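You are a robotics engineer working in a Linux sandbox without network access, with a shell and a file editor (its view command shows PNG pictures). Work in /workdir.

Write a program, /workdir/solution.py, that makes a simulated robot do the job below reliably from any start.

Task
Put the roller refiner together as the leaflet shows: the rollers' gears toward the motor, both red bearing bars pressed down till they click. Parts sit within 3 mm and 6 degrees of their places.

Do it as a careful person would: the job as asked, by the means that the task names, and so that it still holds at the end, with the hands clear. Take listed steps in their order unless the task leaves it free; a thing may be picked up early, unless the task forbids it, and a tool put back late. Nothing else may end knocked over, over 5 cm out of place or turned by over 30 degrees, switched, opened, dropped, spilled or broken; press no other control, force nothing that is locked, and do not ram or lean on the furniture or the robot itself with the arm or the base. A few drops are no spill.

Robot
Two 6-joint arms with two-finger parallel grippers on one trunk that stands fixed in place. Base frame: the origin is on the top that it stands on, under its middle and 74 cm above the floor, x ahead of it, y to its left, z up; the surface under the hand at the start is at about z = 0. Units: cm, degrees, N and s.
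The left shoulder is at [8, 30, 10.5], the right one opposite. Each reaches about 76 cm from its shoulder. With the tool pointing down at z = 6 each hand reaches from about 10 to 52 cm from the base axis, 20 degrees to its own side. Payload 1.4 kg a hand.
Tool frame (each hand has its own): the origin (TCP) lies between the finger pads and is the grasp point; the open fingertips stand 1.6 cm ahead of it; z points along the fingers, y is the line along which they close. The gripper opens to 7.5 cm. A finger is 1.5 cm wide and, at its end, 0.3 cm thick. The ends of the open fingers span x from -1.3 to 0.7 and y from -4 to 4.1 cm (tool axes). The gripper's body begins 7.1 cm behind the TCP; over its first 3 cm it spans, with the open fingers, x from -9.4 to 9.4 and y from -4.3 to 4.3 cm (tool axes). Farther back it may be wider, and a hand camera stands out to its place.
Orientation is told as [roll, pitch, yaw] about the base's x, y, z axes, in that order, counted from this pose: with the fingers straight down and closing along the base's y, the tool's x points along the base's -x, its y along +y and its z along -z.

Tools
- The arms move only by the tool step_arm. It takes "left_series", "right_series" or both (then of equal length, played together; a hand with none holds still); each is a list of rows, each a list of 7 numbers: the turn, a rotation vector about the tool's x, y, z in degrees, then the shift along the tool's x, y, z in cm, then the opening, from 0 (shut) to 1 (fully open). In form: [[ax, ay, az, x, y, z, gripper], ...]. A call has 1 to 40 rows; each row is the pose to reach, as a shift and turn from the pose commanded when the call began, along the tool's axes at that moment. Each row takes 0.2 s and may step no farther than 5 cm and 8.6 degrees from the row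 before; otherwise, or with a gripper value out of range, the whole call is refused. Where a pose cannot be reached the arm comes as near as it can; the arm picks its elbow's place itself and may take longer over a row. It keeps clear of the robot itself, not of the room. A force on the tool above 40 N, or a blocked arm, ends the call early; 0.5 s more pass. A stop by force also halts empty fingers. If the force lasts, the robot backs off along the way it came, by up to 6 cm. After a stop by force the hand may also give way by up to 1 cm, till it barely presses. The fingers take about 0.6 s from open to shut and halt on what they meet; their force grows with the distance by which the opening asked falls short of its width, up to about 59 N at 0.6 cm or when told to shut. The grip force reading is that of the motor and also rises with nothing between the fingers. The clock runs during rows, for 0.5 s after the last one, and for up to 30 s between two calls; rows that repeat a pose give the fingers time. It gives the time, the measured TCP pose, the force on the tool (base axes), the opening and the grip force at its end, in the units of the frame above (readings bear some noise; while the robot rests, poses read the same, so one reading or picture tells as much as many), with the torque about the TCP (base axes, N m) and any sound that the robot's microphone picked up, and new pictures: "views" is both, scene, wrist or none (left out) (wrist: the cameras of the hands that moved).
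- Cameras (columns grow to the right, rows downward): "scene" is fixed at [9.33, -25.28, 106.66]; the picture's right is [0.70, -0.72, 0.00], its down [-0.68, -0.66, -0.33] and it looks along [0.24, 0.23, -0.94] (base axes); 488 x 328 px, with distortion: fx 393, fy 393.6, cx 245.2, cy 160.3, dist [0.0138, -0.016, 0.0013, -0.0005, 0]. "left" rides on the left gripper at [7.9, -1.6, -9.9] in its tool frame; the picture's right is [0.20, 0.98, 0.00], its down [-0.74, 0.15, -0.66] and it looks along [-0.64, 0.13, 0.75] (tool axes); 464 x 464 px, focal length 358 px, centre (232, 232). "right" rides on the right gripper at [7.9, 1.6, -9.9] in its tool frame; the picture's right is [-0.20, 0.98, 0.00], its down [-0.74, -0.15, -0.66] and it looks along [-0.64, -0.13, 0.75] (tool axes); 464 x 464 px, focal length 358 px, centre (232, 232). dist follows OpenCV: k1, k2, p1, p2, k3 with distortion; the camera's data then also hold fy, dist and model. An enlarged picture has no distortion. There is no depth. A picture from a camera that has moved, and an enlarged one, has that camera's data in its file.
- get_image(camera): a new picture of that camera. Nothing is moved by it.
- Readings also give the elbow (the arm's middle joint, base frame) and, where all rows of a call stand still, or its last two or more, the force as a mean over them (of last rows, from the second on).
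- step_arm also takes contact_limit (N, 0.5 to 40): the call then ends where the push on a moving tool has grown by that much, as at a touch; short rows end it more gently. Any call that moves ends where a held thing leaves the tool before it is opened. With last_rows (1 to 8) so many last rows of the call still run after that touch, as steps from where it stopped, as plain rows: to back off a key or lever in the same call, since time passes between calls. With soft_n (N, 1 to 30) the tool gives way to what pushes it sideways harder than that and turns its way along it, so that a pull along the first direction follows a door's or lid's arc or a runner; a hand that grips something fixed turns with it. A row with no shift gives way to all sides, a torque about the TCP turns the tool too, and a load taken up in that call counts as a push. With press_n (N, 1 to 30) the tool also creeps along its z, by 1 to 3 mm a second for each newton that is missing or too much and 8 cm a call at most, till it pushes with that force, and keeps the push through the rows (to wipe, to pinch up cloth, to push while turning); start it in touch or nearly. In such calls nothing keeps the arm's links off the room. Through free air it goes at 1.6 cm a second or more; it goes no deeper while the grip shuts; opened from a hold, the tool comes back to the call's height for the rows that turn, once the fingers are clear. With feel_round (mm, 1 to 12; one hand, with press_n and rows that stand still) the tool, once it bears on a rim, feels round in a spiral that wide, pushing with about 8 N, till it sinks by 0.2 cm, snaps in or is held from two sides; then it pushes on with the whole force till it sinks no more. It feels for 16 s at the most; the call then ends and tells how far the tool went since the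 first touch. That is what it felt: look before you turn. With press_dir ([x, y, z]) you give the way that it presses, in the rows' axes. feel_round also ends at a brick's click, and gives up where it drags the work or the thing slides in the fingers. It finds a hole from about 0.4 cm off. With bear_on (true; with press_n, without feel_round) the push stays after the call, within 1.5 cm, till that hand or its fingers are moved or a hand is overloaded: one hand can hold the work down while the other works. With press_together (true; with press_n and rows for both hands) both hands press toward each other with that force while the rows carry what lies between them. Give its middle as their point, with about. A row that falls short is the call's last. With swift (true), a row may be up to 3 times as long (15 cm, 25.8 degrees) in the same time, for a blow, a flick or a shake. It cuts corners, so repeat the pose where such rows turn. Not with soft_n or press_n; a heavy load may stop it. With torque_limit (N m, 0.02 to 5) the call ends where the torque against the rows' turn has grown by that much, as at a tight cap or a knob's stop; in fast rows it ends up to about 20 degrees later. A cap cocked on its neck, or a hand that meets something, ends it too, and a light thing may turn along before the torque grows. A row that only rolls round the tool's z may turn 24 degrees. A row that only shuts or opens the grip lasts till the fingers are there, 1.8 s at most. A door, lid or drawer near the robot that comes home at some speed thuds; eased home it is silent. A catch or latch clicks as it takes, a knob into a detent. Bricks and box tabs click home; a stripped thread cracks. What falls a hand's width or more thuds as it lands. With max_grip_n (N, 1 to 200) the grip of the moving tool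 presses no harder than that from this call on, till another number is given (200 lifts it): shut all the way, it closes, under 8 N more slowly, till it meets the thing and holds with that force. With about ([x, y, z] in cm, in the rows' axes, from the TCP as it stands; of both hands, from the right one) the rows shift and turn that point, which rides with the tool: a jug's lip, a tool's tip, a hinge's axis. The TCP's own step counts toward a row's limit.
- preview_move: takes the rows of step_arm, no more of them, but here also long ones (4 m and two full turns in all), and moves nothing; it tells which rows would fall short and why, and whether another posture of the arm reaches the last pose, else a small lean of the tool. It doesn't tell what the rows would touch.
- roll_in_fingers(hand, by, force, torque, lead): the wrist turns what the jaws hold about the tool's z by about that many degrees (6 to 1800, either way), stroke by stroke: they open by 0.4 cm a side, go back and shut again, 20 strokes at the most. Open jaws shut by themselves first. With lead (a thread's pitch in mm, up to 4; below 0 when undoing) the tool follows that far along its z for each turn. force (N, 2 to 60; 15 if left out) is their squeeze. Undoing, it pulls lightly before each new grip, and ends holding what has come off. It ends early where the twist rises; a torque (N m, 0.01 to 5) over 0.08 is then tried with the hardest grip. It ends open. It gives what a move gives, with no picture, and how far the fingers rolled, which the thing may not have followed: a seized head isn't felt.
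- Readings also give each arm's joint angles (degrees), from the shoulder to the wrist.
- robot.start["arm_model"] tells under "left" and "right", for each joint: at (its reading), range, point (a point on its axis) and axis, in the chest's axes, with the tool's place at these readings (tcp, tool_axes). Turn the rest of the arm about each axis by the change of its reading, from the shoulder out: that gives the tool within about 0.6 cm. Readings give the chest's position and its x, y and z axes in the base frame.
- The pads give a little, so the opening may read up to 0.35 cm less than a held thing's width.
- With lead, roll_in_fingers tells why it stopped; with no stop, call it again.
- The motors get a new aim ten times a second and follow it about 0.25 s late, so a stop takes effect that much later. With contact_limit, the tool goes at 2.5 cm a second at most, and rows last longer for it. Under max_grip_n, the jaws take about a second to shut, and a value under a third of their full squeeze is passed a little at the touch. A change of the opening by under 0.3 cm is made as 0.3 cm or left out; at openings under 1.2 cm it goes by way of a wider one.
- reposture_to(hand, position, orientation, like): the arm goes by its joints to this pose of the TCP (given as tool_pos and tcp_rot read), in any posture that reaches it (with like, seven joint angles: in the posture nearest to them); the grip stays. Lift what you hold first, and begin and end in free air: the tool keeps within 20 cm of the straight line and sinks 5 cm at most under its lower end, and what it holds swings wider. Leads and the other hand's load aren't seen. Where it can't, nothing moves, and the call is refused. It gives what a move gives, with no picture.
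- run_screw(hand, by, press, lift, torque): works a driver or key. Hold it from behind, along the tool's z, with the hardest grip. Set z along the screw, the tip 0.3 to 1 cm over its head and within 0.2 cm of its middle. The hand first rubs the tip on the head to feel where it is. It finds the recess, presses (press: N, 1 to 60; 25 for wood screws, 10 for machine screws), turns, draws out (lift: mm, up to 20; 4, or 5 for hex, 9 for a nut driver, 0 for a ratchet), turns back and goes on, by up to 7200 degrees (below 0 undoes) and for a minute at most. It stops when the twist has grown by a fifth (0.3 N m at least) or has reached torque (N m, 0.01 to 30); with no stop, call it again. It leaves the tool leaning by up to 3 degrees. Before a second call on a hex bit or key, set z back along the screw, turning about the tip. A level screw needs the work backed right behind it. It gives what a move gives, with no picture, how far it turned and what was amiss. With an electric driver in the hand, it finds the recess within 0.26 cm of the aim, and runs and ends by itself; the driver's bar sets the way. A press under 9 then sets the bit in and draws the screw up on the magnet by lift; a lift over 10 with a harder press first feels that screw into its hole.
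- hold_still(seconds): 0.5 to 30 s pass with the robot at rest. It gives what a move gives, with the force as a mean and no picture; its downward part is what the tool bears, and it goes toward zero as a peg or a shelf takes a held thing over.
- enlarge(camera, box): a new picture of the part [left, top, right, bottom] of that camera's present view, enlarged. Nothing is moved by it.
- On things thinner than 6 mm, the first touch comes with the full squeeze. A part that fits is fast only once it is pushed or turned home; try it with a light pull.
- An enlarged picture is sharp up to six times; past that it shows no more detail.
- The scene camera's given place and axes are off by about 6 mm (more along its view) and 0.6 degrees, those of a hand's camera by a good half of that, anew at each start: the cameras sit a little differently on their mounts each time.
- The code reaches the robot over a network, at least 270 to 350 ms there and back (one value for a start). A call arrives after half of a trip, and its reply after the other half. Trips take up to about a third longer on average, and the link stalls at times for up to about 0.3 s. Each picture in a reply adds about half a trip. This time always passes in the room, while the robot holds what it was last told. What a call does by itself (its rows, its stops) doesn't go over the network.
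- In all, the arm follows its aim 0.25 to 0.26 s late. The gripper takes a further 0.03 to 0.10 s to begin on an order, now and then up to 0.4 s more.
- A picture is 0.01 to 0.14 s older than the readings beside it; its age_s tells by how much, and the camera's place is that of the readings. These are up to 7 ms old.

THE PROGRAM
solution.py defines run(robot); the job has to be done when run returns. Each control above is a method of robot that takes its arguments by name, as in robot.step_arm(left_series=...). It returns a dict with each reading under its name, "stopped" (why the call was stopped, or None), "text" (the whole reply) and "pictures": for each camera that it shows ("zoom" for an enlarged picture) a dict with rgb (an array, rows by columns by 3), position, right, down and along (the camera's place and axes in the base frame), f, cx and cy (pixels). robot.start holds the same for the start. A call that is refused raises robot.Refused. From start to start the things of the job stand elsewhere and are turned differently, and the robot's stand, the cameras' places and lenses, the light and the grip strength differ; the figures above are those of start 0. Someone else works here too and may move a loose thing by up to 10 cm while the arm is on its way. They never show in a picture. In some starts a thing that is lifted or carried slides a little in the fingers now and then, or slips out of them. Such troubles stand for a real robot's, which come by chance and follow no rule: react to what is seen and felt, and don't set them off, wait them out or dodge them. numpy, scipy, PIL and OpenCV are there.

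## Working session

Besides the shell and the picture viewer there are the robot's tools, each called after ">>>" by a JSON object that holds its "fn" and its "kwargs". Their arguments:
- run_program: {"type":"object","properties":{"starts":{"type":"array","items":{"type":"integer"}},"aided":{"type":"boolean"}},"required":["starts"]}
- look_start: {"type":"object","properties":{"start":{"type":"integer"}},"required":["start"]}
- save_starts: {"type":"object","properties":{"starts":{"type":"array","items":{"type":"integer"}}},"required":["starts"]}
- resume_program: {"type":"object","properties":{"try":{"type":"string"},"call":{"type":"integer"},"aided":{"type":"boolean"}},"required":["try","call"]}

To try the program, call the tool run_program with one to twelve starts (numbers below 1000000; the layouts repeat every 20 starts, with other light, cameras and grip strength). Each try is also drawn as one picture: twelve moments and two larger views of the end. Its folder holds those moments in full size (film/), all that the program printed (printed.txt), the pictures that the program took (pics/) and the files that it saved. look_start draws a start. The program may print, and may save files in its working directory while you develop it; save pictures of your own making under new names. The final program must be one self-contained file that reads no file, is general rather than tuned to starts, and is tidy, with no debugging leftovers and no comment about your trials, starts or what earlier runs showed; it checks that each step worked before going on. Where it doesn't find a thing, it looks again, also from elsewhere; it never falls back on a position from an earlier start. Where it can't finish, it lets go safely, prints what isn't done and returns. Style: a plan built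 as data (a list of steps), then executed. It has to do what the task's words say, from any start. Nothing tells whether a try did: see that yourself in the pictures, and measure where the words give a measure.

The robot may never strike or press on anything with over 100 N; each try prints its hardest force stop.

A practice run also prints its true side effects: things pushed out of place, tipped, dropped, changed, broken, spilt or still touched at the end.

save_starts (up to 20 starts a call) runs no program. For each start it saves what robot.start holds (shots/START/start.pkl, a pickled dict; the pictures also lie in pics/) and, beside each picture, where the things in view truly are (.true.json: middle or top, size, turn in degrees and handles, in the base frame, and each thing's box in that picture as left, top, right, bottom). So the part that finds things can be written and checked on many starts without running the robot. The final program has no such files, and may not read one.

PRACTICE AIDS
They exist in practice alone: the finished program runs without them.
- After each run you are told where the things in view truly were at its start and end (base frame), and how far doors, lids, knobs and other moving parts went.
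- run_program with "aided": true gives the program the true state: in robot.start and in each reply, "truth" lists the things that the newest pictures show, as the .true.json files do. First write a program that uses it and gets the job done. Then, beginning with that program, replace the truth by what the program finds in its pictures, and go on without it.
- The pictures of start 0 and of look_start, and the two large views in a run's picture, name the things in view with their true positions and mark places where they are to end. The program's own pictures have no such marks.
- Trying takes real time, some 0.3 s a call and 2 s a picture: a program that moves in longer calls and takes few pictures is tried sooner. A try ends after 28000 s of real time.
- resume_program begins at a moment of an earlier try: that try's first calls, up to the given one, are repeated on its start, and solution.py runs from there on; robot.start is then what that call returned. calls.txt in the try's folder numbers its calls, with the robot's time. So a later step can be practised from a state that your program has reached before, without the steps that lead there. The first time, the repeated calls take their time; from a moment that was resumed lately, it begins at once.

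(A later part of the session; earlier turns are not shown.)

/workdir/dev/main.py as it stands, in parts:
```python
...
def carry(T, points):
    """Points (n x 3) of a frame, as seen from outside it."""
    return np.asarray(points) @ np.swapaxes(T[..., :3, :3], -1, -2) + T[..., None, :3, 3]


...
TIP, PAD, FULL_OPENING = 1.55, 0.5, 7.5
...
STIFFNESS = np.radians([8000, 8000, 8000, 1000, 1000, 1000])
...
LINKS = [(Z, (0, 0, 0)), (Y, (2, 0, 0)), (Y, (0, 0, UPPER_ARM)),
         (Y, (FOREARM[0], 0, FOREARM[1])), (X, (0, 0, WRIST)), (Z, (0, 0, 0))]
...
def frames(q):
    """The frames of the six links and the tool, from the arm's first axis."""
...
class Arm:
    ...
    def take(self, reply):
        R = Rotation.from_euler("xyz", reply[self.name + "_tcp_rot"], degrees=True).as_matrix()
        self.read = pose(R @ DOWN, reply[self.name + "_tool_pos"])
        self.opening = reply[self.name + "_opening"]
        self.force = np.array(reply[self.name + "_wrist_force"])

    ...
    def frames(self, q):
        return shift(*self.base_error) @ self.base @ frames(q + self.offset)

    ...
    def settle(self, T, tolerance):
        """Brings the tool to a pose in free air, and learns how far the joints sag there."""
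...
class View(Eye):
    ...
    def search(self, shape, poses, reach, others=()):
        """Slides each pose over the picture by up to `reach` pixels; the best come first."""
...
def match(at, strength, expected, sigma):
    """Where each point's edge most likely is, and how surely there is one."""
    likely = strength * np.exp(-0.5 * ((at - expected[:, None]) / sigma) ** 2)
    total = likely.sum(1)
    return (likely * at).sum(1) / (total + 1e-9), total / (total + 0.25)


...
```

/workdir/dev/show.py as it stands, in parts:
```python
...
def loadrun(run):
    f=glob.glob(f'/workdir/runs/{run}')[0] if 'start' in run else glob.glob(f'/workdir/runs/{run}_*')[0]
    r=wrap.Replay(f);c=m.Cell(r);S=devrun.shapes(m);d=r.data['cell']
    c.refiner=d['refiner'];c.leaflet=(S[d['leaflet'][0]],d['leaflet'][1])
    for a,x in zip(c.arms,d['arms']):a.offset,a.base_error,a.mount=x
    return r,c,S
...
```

```bash
cd /workdir; cat > tmp/v2.py <<'E'
from show import *
import re
from main import carry,LINKS,STIFFNESS,TIP
for run in sys.argv[1:]:
    r,c,S=loadrun(run);f=glob.glob(f'runs/{run}*')[0];step='';held=None
    for line in open(f+'/trace.txt'):
        if '## Step' in line:step=line.split('Step:')[1].strip()[:18]
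        x=re.search(r'set_jaws (\w+) ([\d.]+) -> ([\d.]+)',line)
        if x and float(x[2])==0:held=x[1][0]
        elif x and x[1][0]==held:held=None
        x=re.match(r'\[(\d+)\]\s+(\w) settle.*sag \[(.*)\]',line)
        if x and x[2]==held:
            a=c.arms[x[2]=='r'];a.take(r.log[int(x[1])][2]);sag=np.array(x[3].split(),float)
            links=a.frames(a.q);tip=carry(links[-1],[(0,0,1.05)])[0]
            u=np.array([np.cross(tip-T[:3,3],(0,0,1))@T[:3,ax] for T,(ax,_) in zip(links,LINKS)])/STIFFNESS
            w=u@sag/(u@u);print(run[4:],step,f'w {w:.1f}',u,sag-w*u)
E
./py tmp/v2.py 021_start0 021_start2 021_start3
```

```text
start0 set the pan betwee w 2.1 [ 0.   -0.24 -0.2  -0.17 -0.06  0.  ] [-0.01  0.13 -0.17 -0.16  0.47 -0.2 ]
start0 set the pan betwee w 1.9 [ 0.   -0.24 -0.2  -0.2  -0.05 -0.  ] [ 0.12  0.18 -0.32  0.02  0.39 -0.19]
start0 set the pan betwee w 3.0 [ 0.   -0.24 -0.2  -0.18 -0.04 -0.  ] [-0.08  0.12  0.06 -0.29  0.35 -0.42]
start0 lay a roller into  w 4.3 [ 0.   -0.31 -0.21 -0.3   0.01 -0.03] [-0.08 -0.18 -0.24  0.35 -0.06  0.02]
start0 lay a roller into  w 4.2 [ 0.   -0.31 -0.21 -0.31  0.01 -0.03] [-0.06 -0.06 -0.1   0.15 -0.09 -0.21]
start0 lay a roller into  w 4.3 [ 0.   -0.31 -0.22 -0.3   0.01 -0.03] [ 0.04  0.02 -0.02 -0.   -0.04 -0.04]
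start0 lay a roller into  w 4.4 [ 0.   -0.31 -0.22 -0.3   0.01 -0.03] [-0.04 -0.1  -0.05  0.14 -0.11 -0.09]
start0 lay a roller into  w 4.4 [ 0.   -0.27 -0.28 -0.78  0.4  -0.18] [-0.24  0.01 -0.05  0.06  0.08 -0.03]
start0 lay a roller into  w 4.1 [ 0.   -0.28 -0.28 -0.8   0.39 -0.18] [ 0.04 -0.26 -0.08  0.02 -0.2   0.03]
start0 lay a roller into  w 4.3 [ 0.   -0.28 -0.27 -0.71  0.45 -0.18] [ 0.    0.03 -0.26  0.   -0.05  0.2 ]
start0 lay a roller into  w 4.4 [ 0.   -0.28 -0.27 -0.7   0.46 -0.18] [ 0.03 -0.12 -0.04 -0.08 -0.14  0.21]
start0 lay a roller into  w 4.3 [ 0.   -0.27 -0.26 -0.7   0.46 -0.18] [-0.02 -0.17 -0.03 -0.04 -0.1   0.21]
start0 lay a roller into  w 4.3 [ 0.   -0.25 -0.27 -0.76  0.49 -0.22] [ 0.04 -0.14 -0.11  0.1   0.05  0.07]
start0 lay a roller into  w 4.3 [ 0.   -0.25 -0.27 -0.77  0.48 -0.22] [-0.01 -0.28 -0.05 -0.01 -0.2  -0.02]
start0 lay a roller into  w 4.0 [ 0.   -0.25 -0.26 -0.77  0.48 -0.22] [-0.05 -0.21 -0.24  0.12 -0.02  0.05]
start0 lay a roller into  w 4.1 [ 0.   -0.25 -0.25 -0.78  0.48 -0.22] [ 0.03 -0.05 -0.18  0.04  0.    0.13]
start2 set the pan betwee w 0.7 [ 0.   -0.24 -0.2  -0.19  0.09  0.  ] [-0.09  0.06 -0.29  0.36  0.27 -0.14]
start2 set the pan betwee w 0.6 [ 0.   -0.25 -0.21 -0.22  0.09  0.  ] [ 0.    0.09 -0.15  0.18  0.38 -0.35]
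start2 set the pan betwee w 1.2 [ 0.   -0.25 -0.21 -0.21  0.1   0.  ] [ 0.04 -0.18  0.03  0.35  0.38 -0.27]
start2 set the pan betwee w 1.0 [ 0.   -0.25 -0.21 -0.24  0.09  0.01] [ 0.07 -0.19  0.17  0.21  0.48 -0.23]
start2 set the pan betwee w 0.9 [ 0.   -0.25 -0.21 -0.24  0.09  0.01] [-0.05 -0.25 -0.02  0.38  0.29 -0.35]
start2 set the pan betwee w -1.1 [ 0.   -0.25 -0.21 -0.26  0.1   0.01] [-0.07 -0.44 -0.55  0.86 -0.06 -0.08]
start2 set the pan betwee w -0.5 [ 0.   -0.25 -0.21 -0.21  0.13 -0.  ] [ 0.05 -0.54 -0.45  1.03 -0.11  0.28]
start2 set the pan betwee w -0.8 [ 0.   -0.25 -0.21 -0.24  0.11  0.  ] [-0.04 -0.52 -0.48  0.93 -0.04 -0.05]
start2 set the pan betwee w -0.9 [ 0.   -0.25 -0.21 -0.24  0.11  0.  ] [ 0.06 -0.41 -0.81  1.18  0.12 -0.1 ]
start2 set the pan betwee w 1.1 [ 0.   -0.24 -0.21 -0.22  0.11  0.  ] [-0.07 -0.16 -0.05  0.36  0.27 -0.32]
start2 set the pan betwee w 1.1 [ 0.   -0.25 -0.21 -0.26  0.16 -0.  ] [ 0.03 -0.18 -0.02  0.41  0.35 -0.25]
start2 set the pan betwee w 1.2 [ 0.   -0.25 -0.21 -0.25  0.16 -0.  ] [-0.15 -0.25  0.05  0.34  0.19 -0.46]
start2 set the pan betwee w 0.7 [ 0.   -0.25 -0.21 -0.25  0.16 -0.  ] [-0.04 -0.17 -0.15  0.53  0.39 -0.22]
start2 lay a roller into  w 4.7 [ 0.   -0.19 -0.2  -0.2   0.06 -0.  ] [-0.04 -0.05 -0.08  0.15  0.08 -0.  ]
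start2 lay a roller into  w 4.5 [ 0.   -0.19 -0.21 -0.22  0.06 -0.  ] [ 0.02 -0.07  0.27 -0.14  0.2   0.07]
start2 lay a roller into  w 4.3 [ 0.   -0.19 -0.21 -0.22  0.06 -0.  ] [-0.21 -0.01  0.1  -0.11 -0.09 -0.12]
start2 lay a roller into  w 4.2 [ 0.   -0.33 -0.3  -0.95  0.25 -0.18] [-0.16 -0.17 -0.19  0.05 -0.15  0.14]
start2 lay a roller into  w 4.4 [ 0.   -0.33 -0.29 -0.92  0.29 -0.18] [-0.16 -0.   -0.11 -0.11 -0.4   0.11]
start2 lay a roller into  w 4.2 [ 0.   -0.33 -0.29 -0.92  0.29 -0.18] [-0.03 -0.06 -0.17 -0.03 -0.26  0.12]
start2 lay a roller into  w 4.2 [ 0.   -0.33 -0.29 -0.92  0.28 -0.18] [ 0.1  -0.16 -0.15  0.02 -0.15  0.18]
start2 lay a roller into  w 4.0 [ 0.   -0.29 -0.25 -0.57  0.61 -0.2 ] [ 0.07 -0.27 -0.19  0.15  0.02  0.28]
start2 lay a roller into  w 4.2 [ 0.   -0.29 -0.25 -0.59  0.6  -0.2 ] [ 0.08 -0.09 -0.04 -0.1  -0.06  0.29]
start2 click a bar onto t w 0.2 [ 0.   -0.35 -0.23 -0.48  0.21 -0.  ] [ 0.02 -0.04 -0.3   0.18  0.01  0.12]
start2 click a bar onto t w 0.5 [ 0.   -0.35 -0.23 -0.49  0.21  0.  ] [-0.04 -0.06 -0.03  0.09  0.09  0.06]
start2 click a bar onto t w 0.2 [ 0.   -0.32 -0.25 -0.54  0.16 -0.  ] [ 0.05 -0.03  0.16 -0.06 -0.01  0.04]
start2 click a bar onto t w 0.3 [ 0.   -0.32 -0.25 -0.53  0.17 -0.  ] [ 0.08 -0.09 -0.07  0.12  0.12  0.09]
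start2 set the hopper on  w 0.7 [ 0.   -0.21 -0.2  -0.19  0.07  0.  ] [-0.08 -0.11  0.06  0.12  0.15  0.05]
start2 set the hopper on  w 0.6 [ 0.   -0.22 -0.2  -0.2   0.07 -0.  ] [-0.26 -0.1  -0.23  0.27 -0.19 -0.18]
start2 set the hopper on  w 0.4 [ 0.   -0.21 -0.2  -0.19  0.07  0.  ] [-0.09 -0.26  0.15  0.04 -0.24 -0.23]
start2 set the hopper on  w 0.7 [ 0.   -0.22 -0.2  -0.2   0.07  0.  ] [-0.08 -0.18  0.11  0.02 -0.15 -0.17]
start2 set the hopper on  w 0.7 [ 0.   -0.21 -0.2  -0.19  0.07  0.  ] [-0.16 -0.2   0.22 -0.02 -0.04 -0.14]
start2 set the hopper on  w 0.5 [ 0.   -0.21 -0.2  -0.19  0.07 -0.  ] [ 0.07  0.09 -0.12  0.03 -0.01  0.04]
start2 set the hopper on  w 0.6 [ 0.   -0.21 -0.2  -0.19  0.07  0.  ] [-0.05 -0.11  0.16 -0.1  -0.16 -0.12]
start2 set the hopper on  w 0.6 [ 0.   -0.22 -0.2  -0.2   0.07  0.  ] [ 0.11  0.02 -0.08  0.02 -0.1   0.05]
start2 set the hopper on  w -2.4 [ 0.   -0.22 -0.21 -0.21  0.08  0.  ] [ 0.16 -0.74 -0.45  0.87 -0.94  0.65]
start2 set the hopper on  w -4.7 [ 0.   -0.22 -0.21 -0.21  0.07  0.  ] [ 0.26 -1.22 -0.94  1.7  -1.47  0.95]
start2 set the hopper on  w -4.0 [ 0.   -0.22 -0.2  -0.2   0.06  0.  ] [ 0.33 -1.33 -0.86  1.96 -1.2   0.89]
start2 set the hopper on  w -7.5 [ 0.   -0.21 -0.21 -0.2   0.07  0.  ] [ 0.48 -1.61 -1.37  2.38 -2.    1.08]
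start2 set the hopper on  w -6.4 [ 0.   -0.21 -0.2  -0.19  0.07  0.  ] [ 0.63 -1.64 -1.23  2.16 -2.7   1.09]
start2 set the hopper on  w -7.0 [ 0.   -0.21 -0.21 -0.2   0.06  0.  ] [ 0.43 -1.55 -1.2   2.39 -1.58  0.35]
start2 set the hopper on  w 0.7 [ 0.   -0.21 -0.2  -0.18  0.07 -0.  ] [ 0.08 -0.04 -0.09  0.09 -0.18 -0.08]
start2 set the hopper on  w 0.7 [ 0.   -0.21 -0.2  -0.2   0.07  0.  ] [-0.01  0.06 -0.12  0.03 -0.06  0.01]
start2 set the hopper on  w 0.7 [ 0.   -0.22 -0.2  -0.17  0.07 -0.  ] [-0.01  0.03 -0.09  0.06 -0.03 -0.01]
start2 set the chute on t w 1.1 [ 0.   -0.19 -0.18 -0.03 -0.24  0.  ] [ 0.02 -0.03  0.16  0.07 -0.1   0.17]
start2 set the chute on t w 1.3 [ 0.   -0.19 -0.18 -0.03 -0.24  0.  ] [ 0.01 -0.01  0.09  0.16 -0.08  0.06]
start2 set the chute on t w 1.3 [ 0.   -0.19 -0.18 -0.01 -0.25 -0.  ] [-0.1  -0.01 -0.02  0.21  0.02  0.03]
start3 set the pan betwee w 1.7 [ 0.   -0.25 -0.19 -0.09 -0.1   0.02] [-0.17 -0.04 -0.14 -0.14  0.47 -0.27]
start3 set the pan betwee w 2.0 [ 0.   -0.25 -0.2  -0.18 -0.06 -0.  ] [ 0.06  0.13 -0.1  -0.21  0.48 -0.15]
start3 set the pan betwee w 1.9 [ 0.   -0.25 -0.2  -0.16 -0.05  0.  ] [-0.05 -0.04  0.21 -0.32  0.42 -0.38]
start3 set the pan betwee w 2.1 [ 0.   -0.25 -0.2  -0.19 -0.05 -0.  ] [ 0.03  0.09  0.17 -0.41  0.49 -0.28]
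start3 set the pan betwee w 2.2 [ 0.   -0.25 -0.2  -0.18 -0.05 -0.  ] [ 0.09  0.07 -0.06 -0.18  0.57 -0.12]
start3 lay a roller into  w 4.7 [ 0.   -0.32 -0.21 -0.3   0.   -0.03] [ 0.01 -0.2   0.17  0.09 -0.09  0.05]
start3 lay a roller into  w 4.3 [ 0.   -0.31 -0.21 -0.3   0.01 -0.03] [-0.   -0.   -0.14  0.1  -0.08  0.02]
start3 lay a roller into  w 4.2 [ 0.   -0.28 -0.28 -0.8   0.39 -0.18] [-0.19 -0.03 -0.26 -0.04 -0.22  0.18]
start3 lay a roller into  w 4.2 [ 0.   -0.28 -0.28 -0.81  0.38 -0.18] [-0.02  0.09 -0.37 -0.03 -0.15  0.23]
start3 lay a roller into  w 4.1 [ 0.   -0.28 -0.27 -0.82  0.38 -0.18] [-0.1  -0.08 -0.1  -0.12 -0.35  0.09]
start3 lay a roller into  w 4.1 [ 0.   -0.26 -0.27 -0.76  0.47 -0.2 ] [ 0.04  0.17 -0.15 -0.04  0.    0.12]
start3 lay a roller into  w 4.2 [ 0.   -0.26 -0.27 -0.77  0.47 -0.2 ] [ 0.01 -0.05 -0.14  0.09  0.08  0.12]
start3 lay a roller into  w 4.2 [ 0.   -0.26 -0.26 -0.77  0.47 -0.2 ] [ 0.09  0.17 -0.11 -0.03 -0.    0.06]
start3 lay a roller into  w 4.2 [ 0.   -0.26 -0.26 -0.77  0.47 -0.2 ] [ 0.02  0.05 -0.05  0.02  0.01 -0.05]
start3 click a bar onto t w 0.1 [ 0.   -0.31 -0.23 -0.4   0.27  0.  ] [ 0.14  0.35 -0.36  0.03  0.14  0.14]
start3 click a bar onto t w 0.4 [ 0.   -0.31 -0.23 -0.41  0.28  0.  ] [-0.01 -0.   -0.01 -0.02 -0.04 -0.04]
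start3 click a bar onto t w 0.5 [ 0.   -0.31 -0.23 -0.41  0.29  0.  ] [ 0.09 -0.08  0.06  0.02 -0.02  0.03]
start3 click a bar onto t w 0.0 [ 0.   -0.27 -0.2  -0.21  0.07  0.  ] [-0.21  0.14  0.03 -0.2  -0.    0.08]
start3 click a bar onto t w 0.8 [ 0.   -0.27 -0.2  -0.21  0.07 -0.  ] [ 0.07  0.04  0.05 -0.08  0.05  0.09]
start3 set the hopper on  w 0.3 [ 0.   -0.28 -0.2  -0.18  0.07  0.  ] [ 0.07  0.01 -0.01  0.02  0.05  0.16]
start3 set the hopper on  w 0.4 [ 0.   -0.28 -0.19 -0.18  0.05  0.  ] [ 0.1   0.07 -0.08 -0.01  0.06  0.07]
start3 set the chute on t w 1.0 [ 0.   -0.24 -0.19 -0.09 -0.23  0.  ] [ 0.24 -0.06  0.21 -0.08 -0.08  0.07]
start3 set the chute on t w 1.3 [ 0.   -0.24 -0.19 -0.1  -0.26  0.  ] [ 0.07  0.01  0.15  0.02 -0.13  0.14]
start3 set the chute on t w 1.3 [ 0.   -0.24 -0.19 -0.1  -0.27 -0.  ] [ 0.03 -0.    0.17  0.04 -0.13  0.08]
```

```bash
cd /workdir; ./tr 021_start2 "Step: set the hopper" 200 | grep -v REFINER | head -80
```

```text
[460] ## Step: set the hopper on the tall pins
[460] plan_pick 0.3 right g6 open 7.5 part [36.07 -33.78 0.78] 0.2s
[461] travel left to [25.17 44.32 27.71] qerr [-0.7 -0.19 0.38 -0.69 -0.4 -0.23] 0.0s
[462] travel right to [35.44 -30.85 12.19] qerr [-0.24 -0.2 0.34 0.35 -0.56 0.46] 0.1s
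[463] fit#169 part HOPPER s 0.59 w 20.5 moved [0.04 -0.09 0.03] [-0. -0.5 0.7]
[465] r settle2 4.88 to [35.81 -32.59 7.62] err [-0.06 0.08 -0.06] 0.15deg F [2. -1. 0.] sag [-0.13 -0. -0.11 -0.05 -0. -0.24]
[466] fit#170 part HOPPER s 0.56 w 27.9 moved [0. -0.08 -0.02] [-0.1 0.1 -0.2]
[469] r settle3 0.18 to [35.83 -32.67 7.61] err [0.1 0. 0.11] 0.13deg F [-2. 0. -1.] sag [-0.22 -0.09 0.02 -0.2 0.05 -0.18]
[470] r approach1 2.70 to [36.07 -33.55 5.17] err [0.04 -0.06 -0.04] 0.18deg F [1. 0. 2.]
[471] set_jaws right 0.00 -> 5.30 0.0s
[472] fit#171 load HOPPER s 0.51 w 19.1 moved [-0.03 0.1 -0.05] [-0. 0.1 -0.]
[472] at [5.89 -22.32 1.99] yaw -163.5 up [0.9 0.6] true [6.1 -22. 2.1] yaw 106 tilt 0
[473] r approach1 6.50 to [36.09 -33.63 11.62] err [0.01 -0.1 -0.19] 0.20deg F [-1. 0. -3.]
[474] travel right to [29.9 -9.59 17.01] qerr [-0.05 -0.15 0.29 -0.23 0.67 0.55] 0.2s
[476] r settle2 0.20 to [29.9 -9.59 17.01] err [0.08 0. -0.15] 0.23deg F [-1. 1. -1.] sag [-0.08 -0.27 -0.09 -0.02 0.2 0.05]
[477] travel left to [34.21 0.91 15.97] qerr [0.03 -0.54 -0.31 -0.08 -0.43 -0.22] 0.0s
[477] watch camera [8.95 16.54 26.34] own [-11.35 3.68 22.94] 1.1s
[479] fit#174 gauge HOPPER s 0.12 w 1.0 moved [-0.47 0.07 0.09] [2.1 -0.7 0.3]
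[479] at [-0.4 2.12 13.81] yaw -89.6 up [-2. 0.5] true [-0.3 2.2 12.3] yaw 180 tilt 2
[480] r approach1 0.85 to [29.9 -9.59 16.01] err [-0.01 -0.06 0.17] 0.21deg F [4. 3. 3.]
[481] r approach1 1.17 to [29.9 -9.59 15.01] err [0. -0.07 1.03] 1.28deg F [2. 2. 5.]
[482] r approach1 0.97 to [29.9 -9.59 17.01] err [0.07 -0.01 -0.03] 0.35deg F [-1. -2. -1.]
[484] fit#177 gauge HOPPER s 0.13 w 1.4 moved [-0.86 -0.06 0.15] [4.4 0.3 -0.1]
[484] at [-0.78 1.97 14.] yaw -90.2 up [-4.1 -0.2] true [-0.4 2. 12.3] yaw 180 tilt 1
[485] r approach1 0.97 to [29.9 -9.59 16.01] err [0.06 -0.09 0.15] 0.27deg F [2. 1. 1.]
[486] r approach1 1.16 to [29.9 -9.59 15.01] err [0.02 -0.12 1.] 1.28deg F [1. 1. 7.]
[487] r approach1 1.01 to [29.9 -9.59 17.01] err [0.06 -0.05 -0.08] 0.35deg F [-2. -3. -2.]
[489] fit#180 gauge HOPPER s 0.12 w 1.0 moved [0.3 0.09 -0.69] [4.7 -3.5 -1.]
[489] at [0.37 2.08 13.11] yaw -91.0 up [-4.4 3.6] true [-0.4 2. 12.3] yaw 180 tilt 1
[491] r settle2 0.17 to [30.1 -9.59 17.01] err [-0.02 -0. -0.1] 0.34deg F [-2. -2. -3.] sag [-0.26 -0.22 -0.35 0.16 -0.15 -0.18]
[492] r approach1 0.90 to [30.1 -9.59 16.01] err [0.06 0.07 0.2] 0.36deg F [2. 2. 1.]
[493] r approach1 1.20 to [30.1 -9.59 15.01] err [0.17 -0.06 0.45] 0.95deg F [2. 2. 2.]
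[494] r approach1 1.60 to [29.9 -9.59 17.01] err [0.08 -0.11 -0.06] 0.42deg F [-2. -2. -2.]
[496] fit#183 gauge HOPPER s 0.11 w 0.6 moved [-0.43 -0.06 0.04] [1.9 -1.5 0.5]
[496] at [-0.34 1.87 13.86] yaw -89.7 up [-1.5 1.8] true [-0.3 1.9 12.3] yaw 179 tilt 1
[502] r settle6 0.31 to [29.7 -9.59 17.01] err [-0.03 0.04 0.08] 0.20deg F [-1. -0. 0.] sag [-0.09 -0.34 0.08 -0.03 -0.21 -0.23]
[503] r approach1 1.08 to [29.7 -9.59 16.01] err [0.02 0.04 0.13] 0.26deg F [3. 4. 2.]
[504] r approach1 1.13 to [29.7 -9.59 15.01] err [-0.1 0.03 0.97] 1.44deg F [3. 3. 6.]
[505] r approach1 1.07 to [29.9 -9.59 17.01] err [-0.1 0.09 -0.17] 0.20deg F [-2. -1. -2.]
[507] fit#186 gauge HOPPER s 0.09 w -0.3 moved [0.2 0.11 -0.85] [1.1 -3.5 0.1]
[507] at [0.1 2.25 12.85] yaw -89.7 up [-1.2 3.4] true [-0.6 2.2 12.2] yaw 180 tilt 1
[512] r settle5 0.22 to [29.9 -9.39 17.01] err [0.02 -0.02 0.01] 0.20deg F [-2. -1. -2.] sag [-0.08 -0.33 -0.03 -0.12 -0.1 -0.17]
[513] r approach1 1.01 to [29.9 -9.39 16.01] err [0. -0.01 0.23] 0.39deg F [2. 2. 1.]
[514] r approach1 1.23 to [29.9 -9.39 15.01] err [-0.02 0.03 1.03] 1.51deg F [2. 2. 6.]
[515] r approach1 1.00 to [29.9 -9.59 17.01] err [0.05 -0.04 -0.11] 0.18deg F [-2. -1. -3.]
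[517] fit#189 gauge HOPPER s 0.12 w 0.9 moved [0.3 0.21 -0.73] [4.6 -3.9 -1.1]
[517] at [0.36 2.21 13.04] yaw -90.8 up [-4.5 4.] true [-0.4 2.1 12.3] yaw 180 tilt 1
[520] r settle3 0.20 to [29.9 -9.79 17.01] err [0.01 0.03 -0.02] 0.11deg F [-1. -0. -1.] sag [-0.16 -0.35 0.08 -0.16 0.01 -0.14]
[521] r approach1 0.98 to [29.9 -9.79 16.01] err [0.02 0.02 0.14] 0.28deg F [1. 2. -0.]
[522] r approach1 1.14 to [29.9 -9.79 15.01] err [-0.04 -0.03 0.99] 1.64deg F [1. 1. 5.]
[523] r approach1 1.03 to [29.9 -9.59 17.01] err [-0.02 -0.09 -0.15] 0.15deg F [-2. -2. -3.]
[523] ## setback: the hopper doesn't go in
[527] r approach1 0.16 to [29.9 -9.59 17.01] err [-0.08 -0.03 -0.2] 0.34deg F [-2. -3. -2.]
[529] travel left to [25.17 44.32 27.71] qerr [0.12 0.42 0.44 -0.26 0.32 -0.21] 0.0s
[530] travel right to [29.9 -9.59 17.01] qerr [-0.01 -0.01 0.25 0.05 0.05 0.01] 0.0s
[532] r settle2 0.16 to [29.9 -9.59 17.01] err [-0.07 -0.11 -0.14] 0.37deg F [-2. -1. -1.] sag [0.07 -0.02 -0.23 -0.07 0.03 0.04]
[533] travel left to [21.25 1.5 15.54] qerr [0.53 -0.7 -0.21 0.65 0.62 0.72] 0.0s
[533] watch camera [-20.28 13.37 20.44] own [-11.48 3.63 22.97] 1.1s
[535] fit#192 gauge HOPPER s 0.10 w -0.2 moved [-0.06 0.04 0.09] [2.9 0.6 -0.1]
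[535] at [-0.13 1.98 13.82] yaw -90.1 up [-2.7 -0.8] true [-0.5 2. 12.2] yaw 180 tilt 2
[538] r settle3 0.19 to [29.9 -9.59 17.01] err [-0.01 -0.04 0.03] 0.13deg F [0. -0. -0.] sag [-0.05 -0.24 0.04 -0.22 -0.12 -0.12]
[539] r approach1 1.03 to [29.9 -9.59 16.01] err [-0.03 -0.06 0.11] 0.26deg F [1. 2. 2.]
[540] r approach1 1.11 to [29.9 -9.59 15.01] err [-0.02 -0.04 1.01] 1.43deg F [0. 1. 6.]
[541] r approach1 0.99 to [29.9 -9.59 17.01] err [0. -0.06 -0.12] 0.05deg F [-2. -2. -3.]
[543] fit#195 gauge HOPPER s 0.10 w -0.1 moved [-0.3 0.04 -0.11] [2.3 -3. -0.6]
[543] at [-0.29 2.03 13.64] yaw -90.5 up [-2.3 3.] true [-0.5 2. 12.3] yaw 180 tilt 1
[544] r approach1 0.88 to [29.9 -9.59 16.01] err [-0.04 -0.11 0.12] 0.22deg F [1. 3. 2.]
[545] r approach1 1.13 to [29.9 -9.59 15.01] err [-0.02 -0.08 1.] 1.43deg F [1. 1. 6.]
[546] r approach1 1.00 to [29.9 -9.59 17.01] err [0.01 -0.12 -0.22] 0.13deg F [-3. -2. -3.]
[548] fit#198 gauge HOPPER s 0.09 w -0.4 moved [-0.03 0.05 0.04] [3.8 1.5 -0.4]
[548] at [-0.01 1.99 13.7] yaw -90.5 up [-3.9 -1.4] true [-0.5 2. 12.2] yaw 180 tilt 1
[554] r settle6 0.31 to [30.1 -9.59 17.01] err [0.01 -0.12 0.03] 0.15deg F [-2. -2. -2.] sag [0.11 -0.11 -0.2 -0.1 -0.06 0.05]
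[555] r approach1 1.04 to [30.1 -9.59 16.01] err [0.02 0.01 0.07] 0.15deg F [2. 2. 1.]
[556] r approach1 1.07 to [30.1 -9.59 15.01] err [0.16 -0. 0.12] 0.52deg F [2. 2. 2.]
[558] fit#201 gauge HOPPER s 0.11 w 0.6 moved [-0.27 -0.03 0.12] [2.9 -0.4 0.]
[558] at [0.11 2.02 12.12] yaw -89.9 up [-2.8 0.9] true [-0.1 2. 10.5] yaw 180 tilt 1
[564] r settle6 0.38 to [29.9 -9.59 15.01] err [0.23 0.08 0.04] 0.62deg F [3. 0. 1.] sag [0.16 -0.22 0.04 1.37 -1.12 0.65]
[565] r approach1 0.85 to [29.9 -9.59 14.24] err [0.2 0.06 0.33] 0.74deg F [3. 2. 4.]
[566] r approach1 1.12 to [29.9 -9.59 13.48] err [0.19 0.02 1.06] 1.72deg F [3. 1. 6.]
[568] fit#204 gauge HOPPER s 0.08 w -1.1 moved [-0.15 -0.14 -0.] [0.6 -0.5 0.2]
```

```bash
cd /workdir; ./tr 021_start2 "Step: set the pan" 200 | grep -v REFINER | head -100; cat dev/slides.py
```

```text
[73] ## Step: set the pan between the walls
[73] plan_pick 5.9 right g1 open 2.5 part [19.34 10.03 0.97] 0.5s
[74] travel left to [25.17 44.32 27.71] qerr [-0.03 0.42 -0.59 0.46 0.06 -0.41] 0.0s
[75] travel right to [15.41 1.82 10.04] qerr [-0.25 -0.57 -0.57 0.71 0.41 0.36] 0.0s
[76] fit#38 part PAN s 0.29 w 8.6 moved [-0.5 0.73 0.08] [2.7 -0.3 -1.1]
[78] r settle2 6.15 to [13.51 3.83 5.23] err [0.11 -0.03 0.01] 0.15deg F [0. 1. 0.] sag [0.12 0.01 0.02 -0.03 -0.08 0.04]
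[79] fit#39 part PAN s 0.26 w 9.9 moved [0.09 -0.19 0.15] [-1.7 0.1 0.3]
[81] r settle2 0.36 to [13.64 3.72 5.58] err [-0.07 -0.01 -0.16] 0.21deg F [0. -0. -1.] sag [0. -0.17 -0.08 0.09 -0.15 -0.04]
[82] r approach1 2.44 to [13. 4.49 3.18] err [-0.01 0.01 0.07] 0.18deg F [0. 0. 2.]
[83] set_jaws right 0.00 -> 0.25 0.0s
[84] fit#40 load PAN s 0.32 w 9.0 moved [0.03 -0.05 -0.12] [-0.6 -1.2 0.3]
[84] at [-11.35 22.24 1.12] yaw -137.0 up [-2. -1.7] true [-10.9 21.3 0.8] yaw -47 tilt 3
[85] r approach1 6.50 to [12.99 4.64 9.79] err [-0.08 -0.5 -0.38] 1.48deg F [-0. -1. -2.]
[86] travel right to [29.82 -3.39 15.06] qerr [0.4 -0.43 -0.26 -0.38 -0.77 -0.14] 0.1s
[88] r settle2 0.65 to [29.82 -3.39 15.06] err [-0.22 0.09 -0.16] 0.57deg F [0. 2. -2.] sag [-0.09 -0.11 -0.43 0.23 0.33 -0.14]
[88] watch camera [-14.13 47.58 29.08] own [-11.83 9.98 20.82] 0.2s
[89] fit#42 gauge PAN s 0.28 w 7.4 moved [-0.61 -0.14 -0.31] [-0.6 0.5 -2.]
[89] at [-0.83 -0.04 12.09] yaw 88.1 up [-0.4 0.9] true [-1.1 0. 12.3] yaw 180 tilt 3
[91] r settle2 0.77 to [30.12 -3.27 15.47] err [-0. -0.03 0.09] 0.34deg F [1. 0. -2.] sag [0. -0.07 -0.28 0.04 0.43 -0.35]
[92] fit#44 gauge PAN s 0.32 w 8.8 moved [0.01 -0.08 -0.08] [0.6 0.2 -0.2]
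[92] at [-0.03 -0.11 12.58] yaw 89.5 up [0.8 0.3] true [-0.3 0. 12.8] yaw 181 tilt 2
[95] r settle3 0.18 to [30.06 -3.16 15.46] err [0.04 0.02 -0.02] 0.05deg F [-0. -0. -2.] sag [0.04 -0.46 -0.21 0.1 0.49 -0.27]
[96] r approach1 1.04 to [30.06 -3.16 14.39] err [-0.05 0.04 0.15] 0.16deg F [2. 2. -0.]
[97] r approach1 1.22 to [30.06 -3.16 13.33] err [0.04 0.05 0.14] 0.17deg F [-0. 1. -1.]
[98] r approach1 1.21 to [30.06 -3.16 12.26] err [-0.04 -0.01 -0.07] 0.05deg F [1. 3. -0.]
[99] fit#46 gauge PAN s 0.32 w 9.0 moved [0. 0.02 0.03] [-0.1 -0.5 0.1]
[99] at [-0.04 0.02 9.35] yaw 90.1 up [-0.1 -0.5] true [-0.3 0.1 9.6] yaw 182 tilt 2
[100] r approach1 0.99 to [30.09 -3.19 11.2] err [0.01 -0.02 0.08] 0.28deg F [-0. 1. 1.]
[101] r approach1 1.13 to [30.09 -3.19 10.15] err [0. 0.03 0.96] 0.65deg F [2. 2. 8.]
[102] r approach1 1.14 to [30.09 -3.19 12.25] err [-0.07 -0.04 0.17] 0.36deg F [-0. -0. -3.]
[103] fit#48 gauge PAN s 0.30 w 8.1 moved [-0.02 -0.04 0.11] [-1. 0.7 -0.3]
[103] at [-0.08 -0.07 9.65] yaw 89.7 up [-0.7 0.4] true [-0.3 0. 9.8] yaw 182 tilt 2
[105] r settle2 0.15 to [30.04 -3.18 12.27] err [0.01 0.01 0.1] 0.10deg F [-3. -3. -4.] sag [0.07 -0.44 -0.04 -0.03 0.57 -0.22]
[106] r approach1 1.15 to [30.04 -3.18 11.22] err [0.01 0.05 0.13] 0.21deg F [1. 2. 2.]
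[107] r approach1 1.18 to [30.04 -3.18 10.17] err [-0. 0.09 0.94] 0.33deg F [2. 2. 8.]
[108] r approach1 1.16 to [30.04 -3.18 12.27] err [-0.04 -0.02 0.18] 0.33deg F [-2. -2. -4.]
[109] fit#50 gauge PAN s 0.33 w 9.5 moved [0.02 -0.01 -0.01] [0.1 0.3 0.1]
[109] at [-0.02 -0.01 9.53] yaw 90.1 up [0.4 0.1] true [-0.3 0.1 9.7] yaw 182 tilt 3
[113] r settle4 0.30 to [30.23 -3.17 12.27] err [-0.04 0.04 0.07] 0.05deg F [0. 0. -1.] sag [-0.05 -0.46 -0.2 0.17 0.37 -0.35]
[114] r approach1 1.12 to [30.23 -3.17 11.22] err [-0.06 0.05 0.03] 0.12deg F [-0. -1. -1.]
[115] r approach1 1.08 to [30.23 -3.17 10.17] err [-0.04 0.08 0.92] 0.44deg F [1. 2. 8.]
[116] r approach1 1.19 to [30.03 -3.17 12.27] err [-0.11 -0.11 -0.05] 0.24deg F [1. 0. -3.]
[117] fit#52 gauge PAN s 0.31 w 8.6 moved [0.07 -0.08 -0.01] [0. 0.6 0.]
[117] at [-0.01 -0.19 9.34] yaw 90.2 up [-0. 0.7] true [-0.3 -0.1 9.5] yaw 182 tilt 3
[123] r settle6 0.27 to [29.74 -3.1 12.27] err [0.13 0.12 0.07] 0.43deg F [-0. -1. -1.] sag [-0.07 -0.17 -0.32 1.14 -0.17 -0.09]
[124] r approach1 1.14 to [29.74 -3.1 11.22] err [0.12 0.06 0.23] 0.36deg F [2. 1. 0.]
[125] r approach1 1.29 to [29.74 -3.1 10.17] err [0.1 0.12 0.94] 0.70deg F [1. 1. 8.]
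[126] r approach1 1.17 to [29.94 -3.1 12.27] err [-0.01 -0.13 0.12] 0.02deg F [-3. -4. -4.]
[127] fit#54 gauge PAN s 0.35 w 10.2 moved [0.18 0.11 -0.17] [1.7 0.1 2.]
[127] at [0.18 -0.02 9.36] yaw 92.0 up [1.7 0.] true [-0.3 0.1 9.7] yaw 182 tilt 3
[130] r settle3 0.38 to [30.05 -2.93 12.19] err [0.04 -0.02 0.] 0.16deg F [2. 2. 0.] sag [0.05 -0.43 -0.36 1.12 -0.17 0.28]
[131] fit#56 gauge PAN s 0.32 w 9.0 moved [-0.12 -0.06 0.1] [-1.2 0.2 -1.6]
[131] at [-0.06 0.12 9.49] yaw 88.5 up [-1.2 0.1] true [-0.4 0.2 9.7] yaw 180 tilt 2
[134] r settle3 0.19 to [29.93 -2.92 12.27] err [0.02 -0.03 -0.02] 0.21deg F [-0. 0. -2.] sag [-0.04 -0.31 -0.3 1.13 -0.14 -0.05]
[135] r approach1 1.03 to [29.93 -2.92 11.22] err [-0.03 0.03 0.25] 0.11deg F [1. 1. 1.]
[136] r approach1 1.30 to [29.93 -2.92 10.17] err [0.01 -0.02 0.91] 0.20deg F [2. 2. 8.]
[137] r approach1 1.20 to [29.93 -3.12 12.27] err [0.07 -0.07 0.] 0.29deg F [-0. 0. -3.]
[138] fit#58 gauge PAN s 0.33 w 9.4 moved [-0.05 0.05 -0.04] [-0. -0. 0.1]
[138] at [0.03 -0.01 9.34] yaw 90.1 up [0.1 -0.3] true [-0.4 0.1 9.6] yaw 182 tilt 2
[140] r settle2 0.19 to [29.99 -3.37 12.32] err [-0.01 -0.04 -0.09] 0.23deg F [-0. -1. -2.] sag [0.06 -0.2 -0.63 1.39 0.02 -0.1]
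[141] r approach1 0.96 to [29.99 -3.37 11.27] err [-0.08 -0.02 0.38] 0.01deg F [0. 0. 0.]
[142] r approach1 1.44 to [29.99 -3.37 10.22] err [-0.04 -0.02 0.87] 0.15deg F [1. -0. 5.]
[143] r approach1 1.25 to [29.99 -3.17 12.32] err [-0.06 -0.18 -0.04] 0.35deg F [-1. -4. -3.]
[143] ## setback: the pan doesn't go in
[147] r approach1 3.27 to [29.99 -3.17 15.52] err [-0.01 -0.02 -0.45] 0.71deg F [-2. -4. -3.]
[149] travel right to [29.6 -3.15 15.3] qerr [-0.26 0.76 -0.38 -0.01 -0.53 0.16] 0.0s
[151] r settle2 0.35 to [29.6 -3.15 15.3] err [-0.14 0.13 -0.44] 0.75deg F [2. 2. -0.] sag [-0.07 -0.43 -0.27 0.12 0.39 -0.32]
[152] travel left to [45.7 -1.37 20.68] qerr [0.14 -1.01 0.94 0.05 -0.32 0.37] 0.0s
[152] watch camera [18.85 13.71 31.68] own [-12.24 9.97 20.4] 0.2s
[154] fit#61 gauge PAN s 0.27 w 9.6 moved [-0.74 0.11 0.06] [0.7 2.6 1.6]
[154] at [-0.93 0.24 12.23] yaw 91.4 up [0.7 3.3] true [-0.9 0.2 12.2] yaw 181 tilt 3
[159] r settle5 1.10 to [30.5 -3.24 15.16] err [0.01 -0.05 0.02] 0.10deg F [-0. -0. -2.] sag [0.03 -0.45 -0.25 0.13 0.53 -0.25]
[161] fit#64 gauge PAN s 0.23 w 7.8 moved [-0.07 0.02 -0.01] [-0. -0.1 -0.3]
[161] at [-0.05 -0.02 12.59] yaw 89.7 up [0.1 -0.] true [-0.1 0. 12.6] yaw 180 tilt 1
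[162] r approach1 1.07 to [30.52 -3.26 14.11] err [0.01 0.04 0.11] 0.31deg F [2. 2. -1.]
[163] r approach1 1.18 to [30.52 -3.26 13.04] err [-0.02 0.09 0.2] 0.35deg F [1. 2. 0.]
[164] r approach1 1.27 to [30.52 -3.26 11.98] err [0.03 0.07 0.28] 0.36deg F [-0. 0. 1.]
[166] fit#67 gauge PAN s 0.30 w 11.0 moved [0.01 -0. 0.02] [0.1 -0.2 0.]
[166] at [0.04 0.07 9.66] yaw 90.0 up [0.3 -0.5] true [0. 0.1 9.7] yaw 180 tilt 1
[169] r settle3 0.32 to [30.52 -3.25 11.95] err [-0.03 0. -0.08] 0.25deg F [-2. -2. -3.] sag [-0.15 -0.56 -0.21 0.03 0.39 -0.46]
[170] r approach1 0.97 to [30.52 -3.25 10.9] err [-0.03 0.05 -0.1] 0.11deg F [-1. -0. -1.]
[171] r approach1 0.95 to [30.52 -3.25 9.85] err [-0.02 0.06 0.06] 0.23deg F [-1. -0. -1.]
[172] r approach1 1.11 to [30.52 -3.25 8.8] err [-0.01 0.06 0.19] 0.23deg F [-1. -0. 0.]
[173] r approach1 1.24 to [30.52 -3.25 7.75] err [0.07 0.1 0.11] 0.23deg F [-2. -2. -1.]
[174] r approach1 1.16 to [30.52 -3.25 6.7] err [0.05 0.09 0.22] 0.34deg F [0. -0. 0.]
[175] r approach1 1.27 to [30.52 -3.25 5.65] err [0.11 0.17 0.2] 0.34deg F [0. 0. 0.]
[177] fit#70 gauge PAN s 0.26 w 6.1 moved [0.02 -0.08 0.06] [0.2 -0.4 -0.2]
[177] at [0.12 0.09 3.35] yaw 89.7 up [0.2 -0.7] true [0.1 0.1 3.3] yaw 180 tilt 1
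[180] r settle3 0.33 to [30.48 -3.17 5.57] err [0.01 0.03 -0.02] 0.22deg F [1. 2. -1.] sag [-0.04 -0.35 -0.3 0.35 0.5 -0.22]
[181] r approach1 0.63 to [30.48 -3.17 4.92] err [0.02 0.04 0.11] 0.10deg F [-1. -0. -0.]
[182] r approach1 0.77 to [30.48 -3.17 4.27] err [0.01 0.02 0.38] 0.18deg F [-0. -0. 2.]
[184] fit#73 gauge PAN s 0.26 w 5.7 moved [0.06 -0.05 0.] [-0.7 -1.9 -1.4]
[184] at [0.08 -0.03 2.16] yaw 88.7 up [-0.6 -1.9] true [0.1 0. 2.2] yaw 180 tilt 0
[184] ## down pan [0.08 -0.03 0.06] 2.3233856259471266
[186] set_jaws right 2.50 -> 2.52 0.0s
[187] r approach1 7.52 to [27.29 -3.11 11.44] err [-0.08 -0.06 -0.08] 0.20deg F [-0. -2. -2.]
[189] fit#76 gauge PAN s 0.27 w 7.6 moved [0.07 0.02 0.16] [0. -0.4 0.2]
[189] at [0.07 0.02 2.26] yaw 90.2 up [0. -0.4] true [0.1 0. 2.2] yaw 180 tilt 0
[189] ## pan error (array([0.07, 0.02, 0.16]), np.float64(0.46050288456736743)) 0.26657155779120395 7.551411094447725
[189] ## Step: lay a roller into the chute's end slots
from show import *
for f in sorted(glob.glob('/workdir/runs/'+sys.argv[1]+'*')):
    r,c,S=loadrun(f.split('/')[-1]);prev={}
    for i,(n,k,rep) in enumerate(r.log):
        if not isinstance(rep,dict) or 'left_tool_pos' not in rep:continue
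        for a in c.arms:
            a.take(rep)
            if rep[a.name+'_grasp_force']<25:prev.pop(a.name,None);continue
            T=a.tool();L=[t for t in rep.get('truth',[]) if t['name'] in('refiner roller','bearing bar','feed hopper','drip pan','take-off chute')]
            if not L:continue
            loc=lambda t:m.carry(m.inv(T),[t['centre']])[0]
            if a.name not in prev:
                t=min(L,key=lambda t:m.norm(loc(t)-(0,0,1))-(7.5 if t['name']=='drip pan' and a.opening<.3 and i<200 else 0))
            else:
                L=[t for t in L if t['name']==prev[a.name][0]]
                if not L:continue
                t=min(L,key=lambda t:m.norm(loc(t)-prev[a.name][1]));d=loc(t)-prev[a.name][1]
                if m.norm(d)>.55 and prev[a.name][4]>.05:print(f[14:],prev[a.name][2],i,a.name[0],t['name'],'tool',d.round(1),'world',(T[:3,:3]@d).round(1),'z',T[2,3].round(1),'tilt',prev[a.name][3],t['tilt'],'open',a.opening)
            prev[a.name]=(t['name'],loc(t),i,t['tilt'],a.opening)
```

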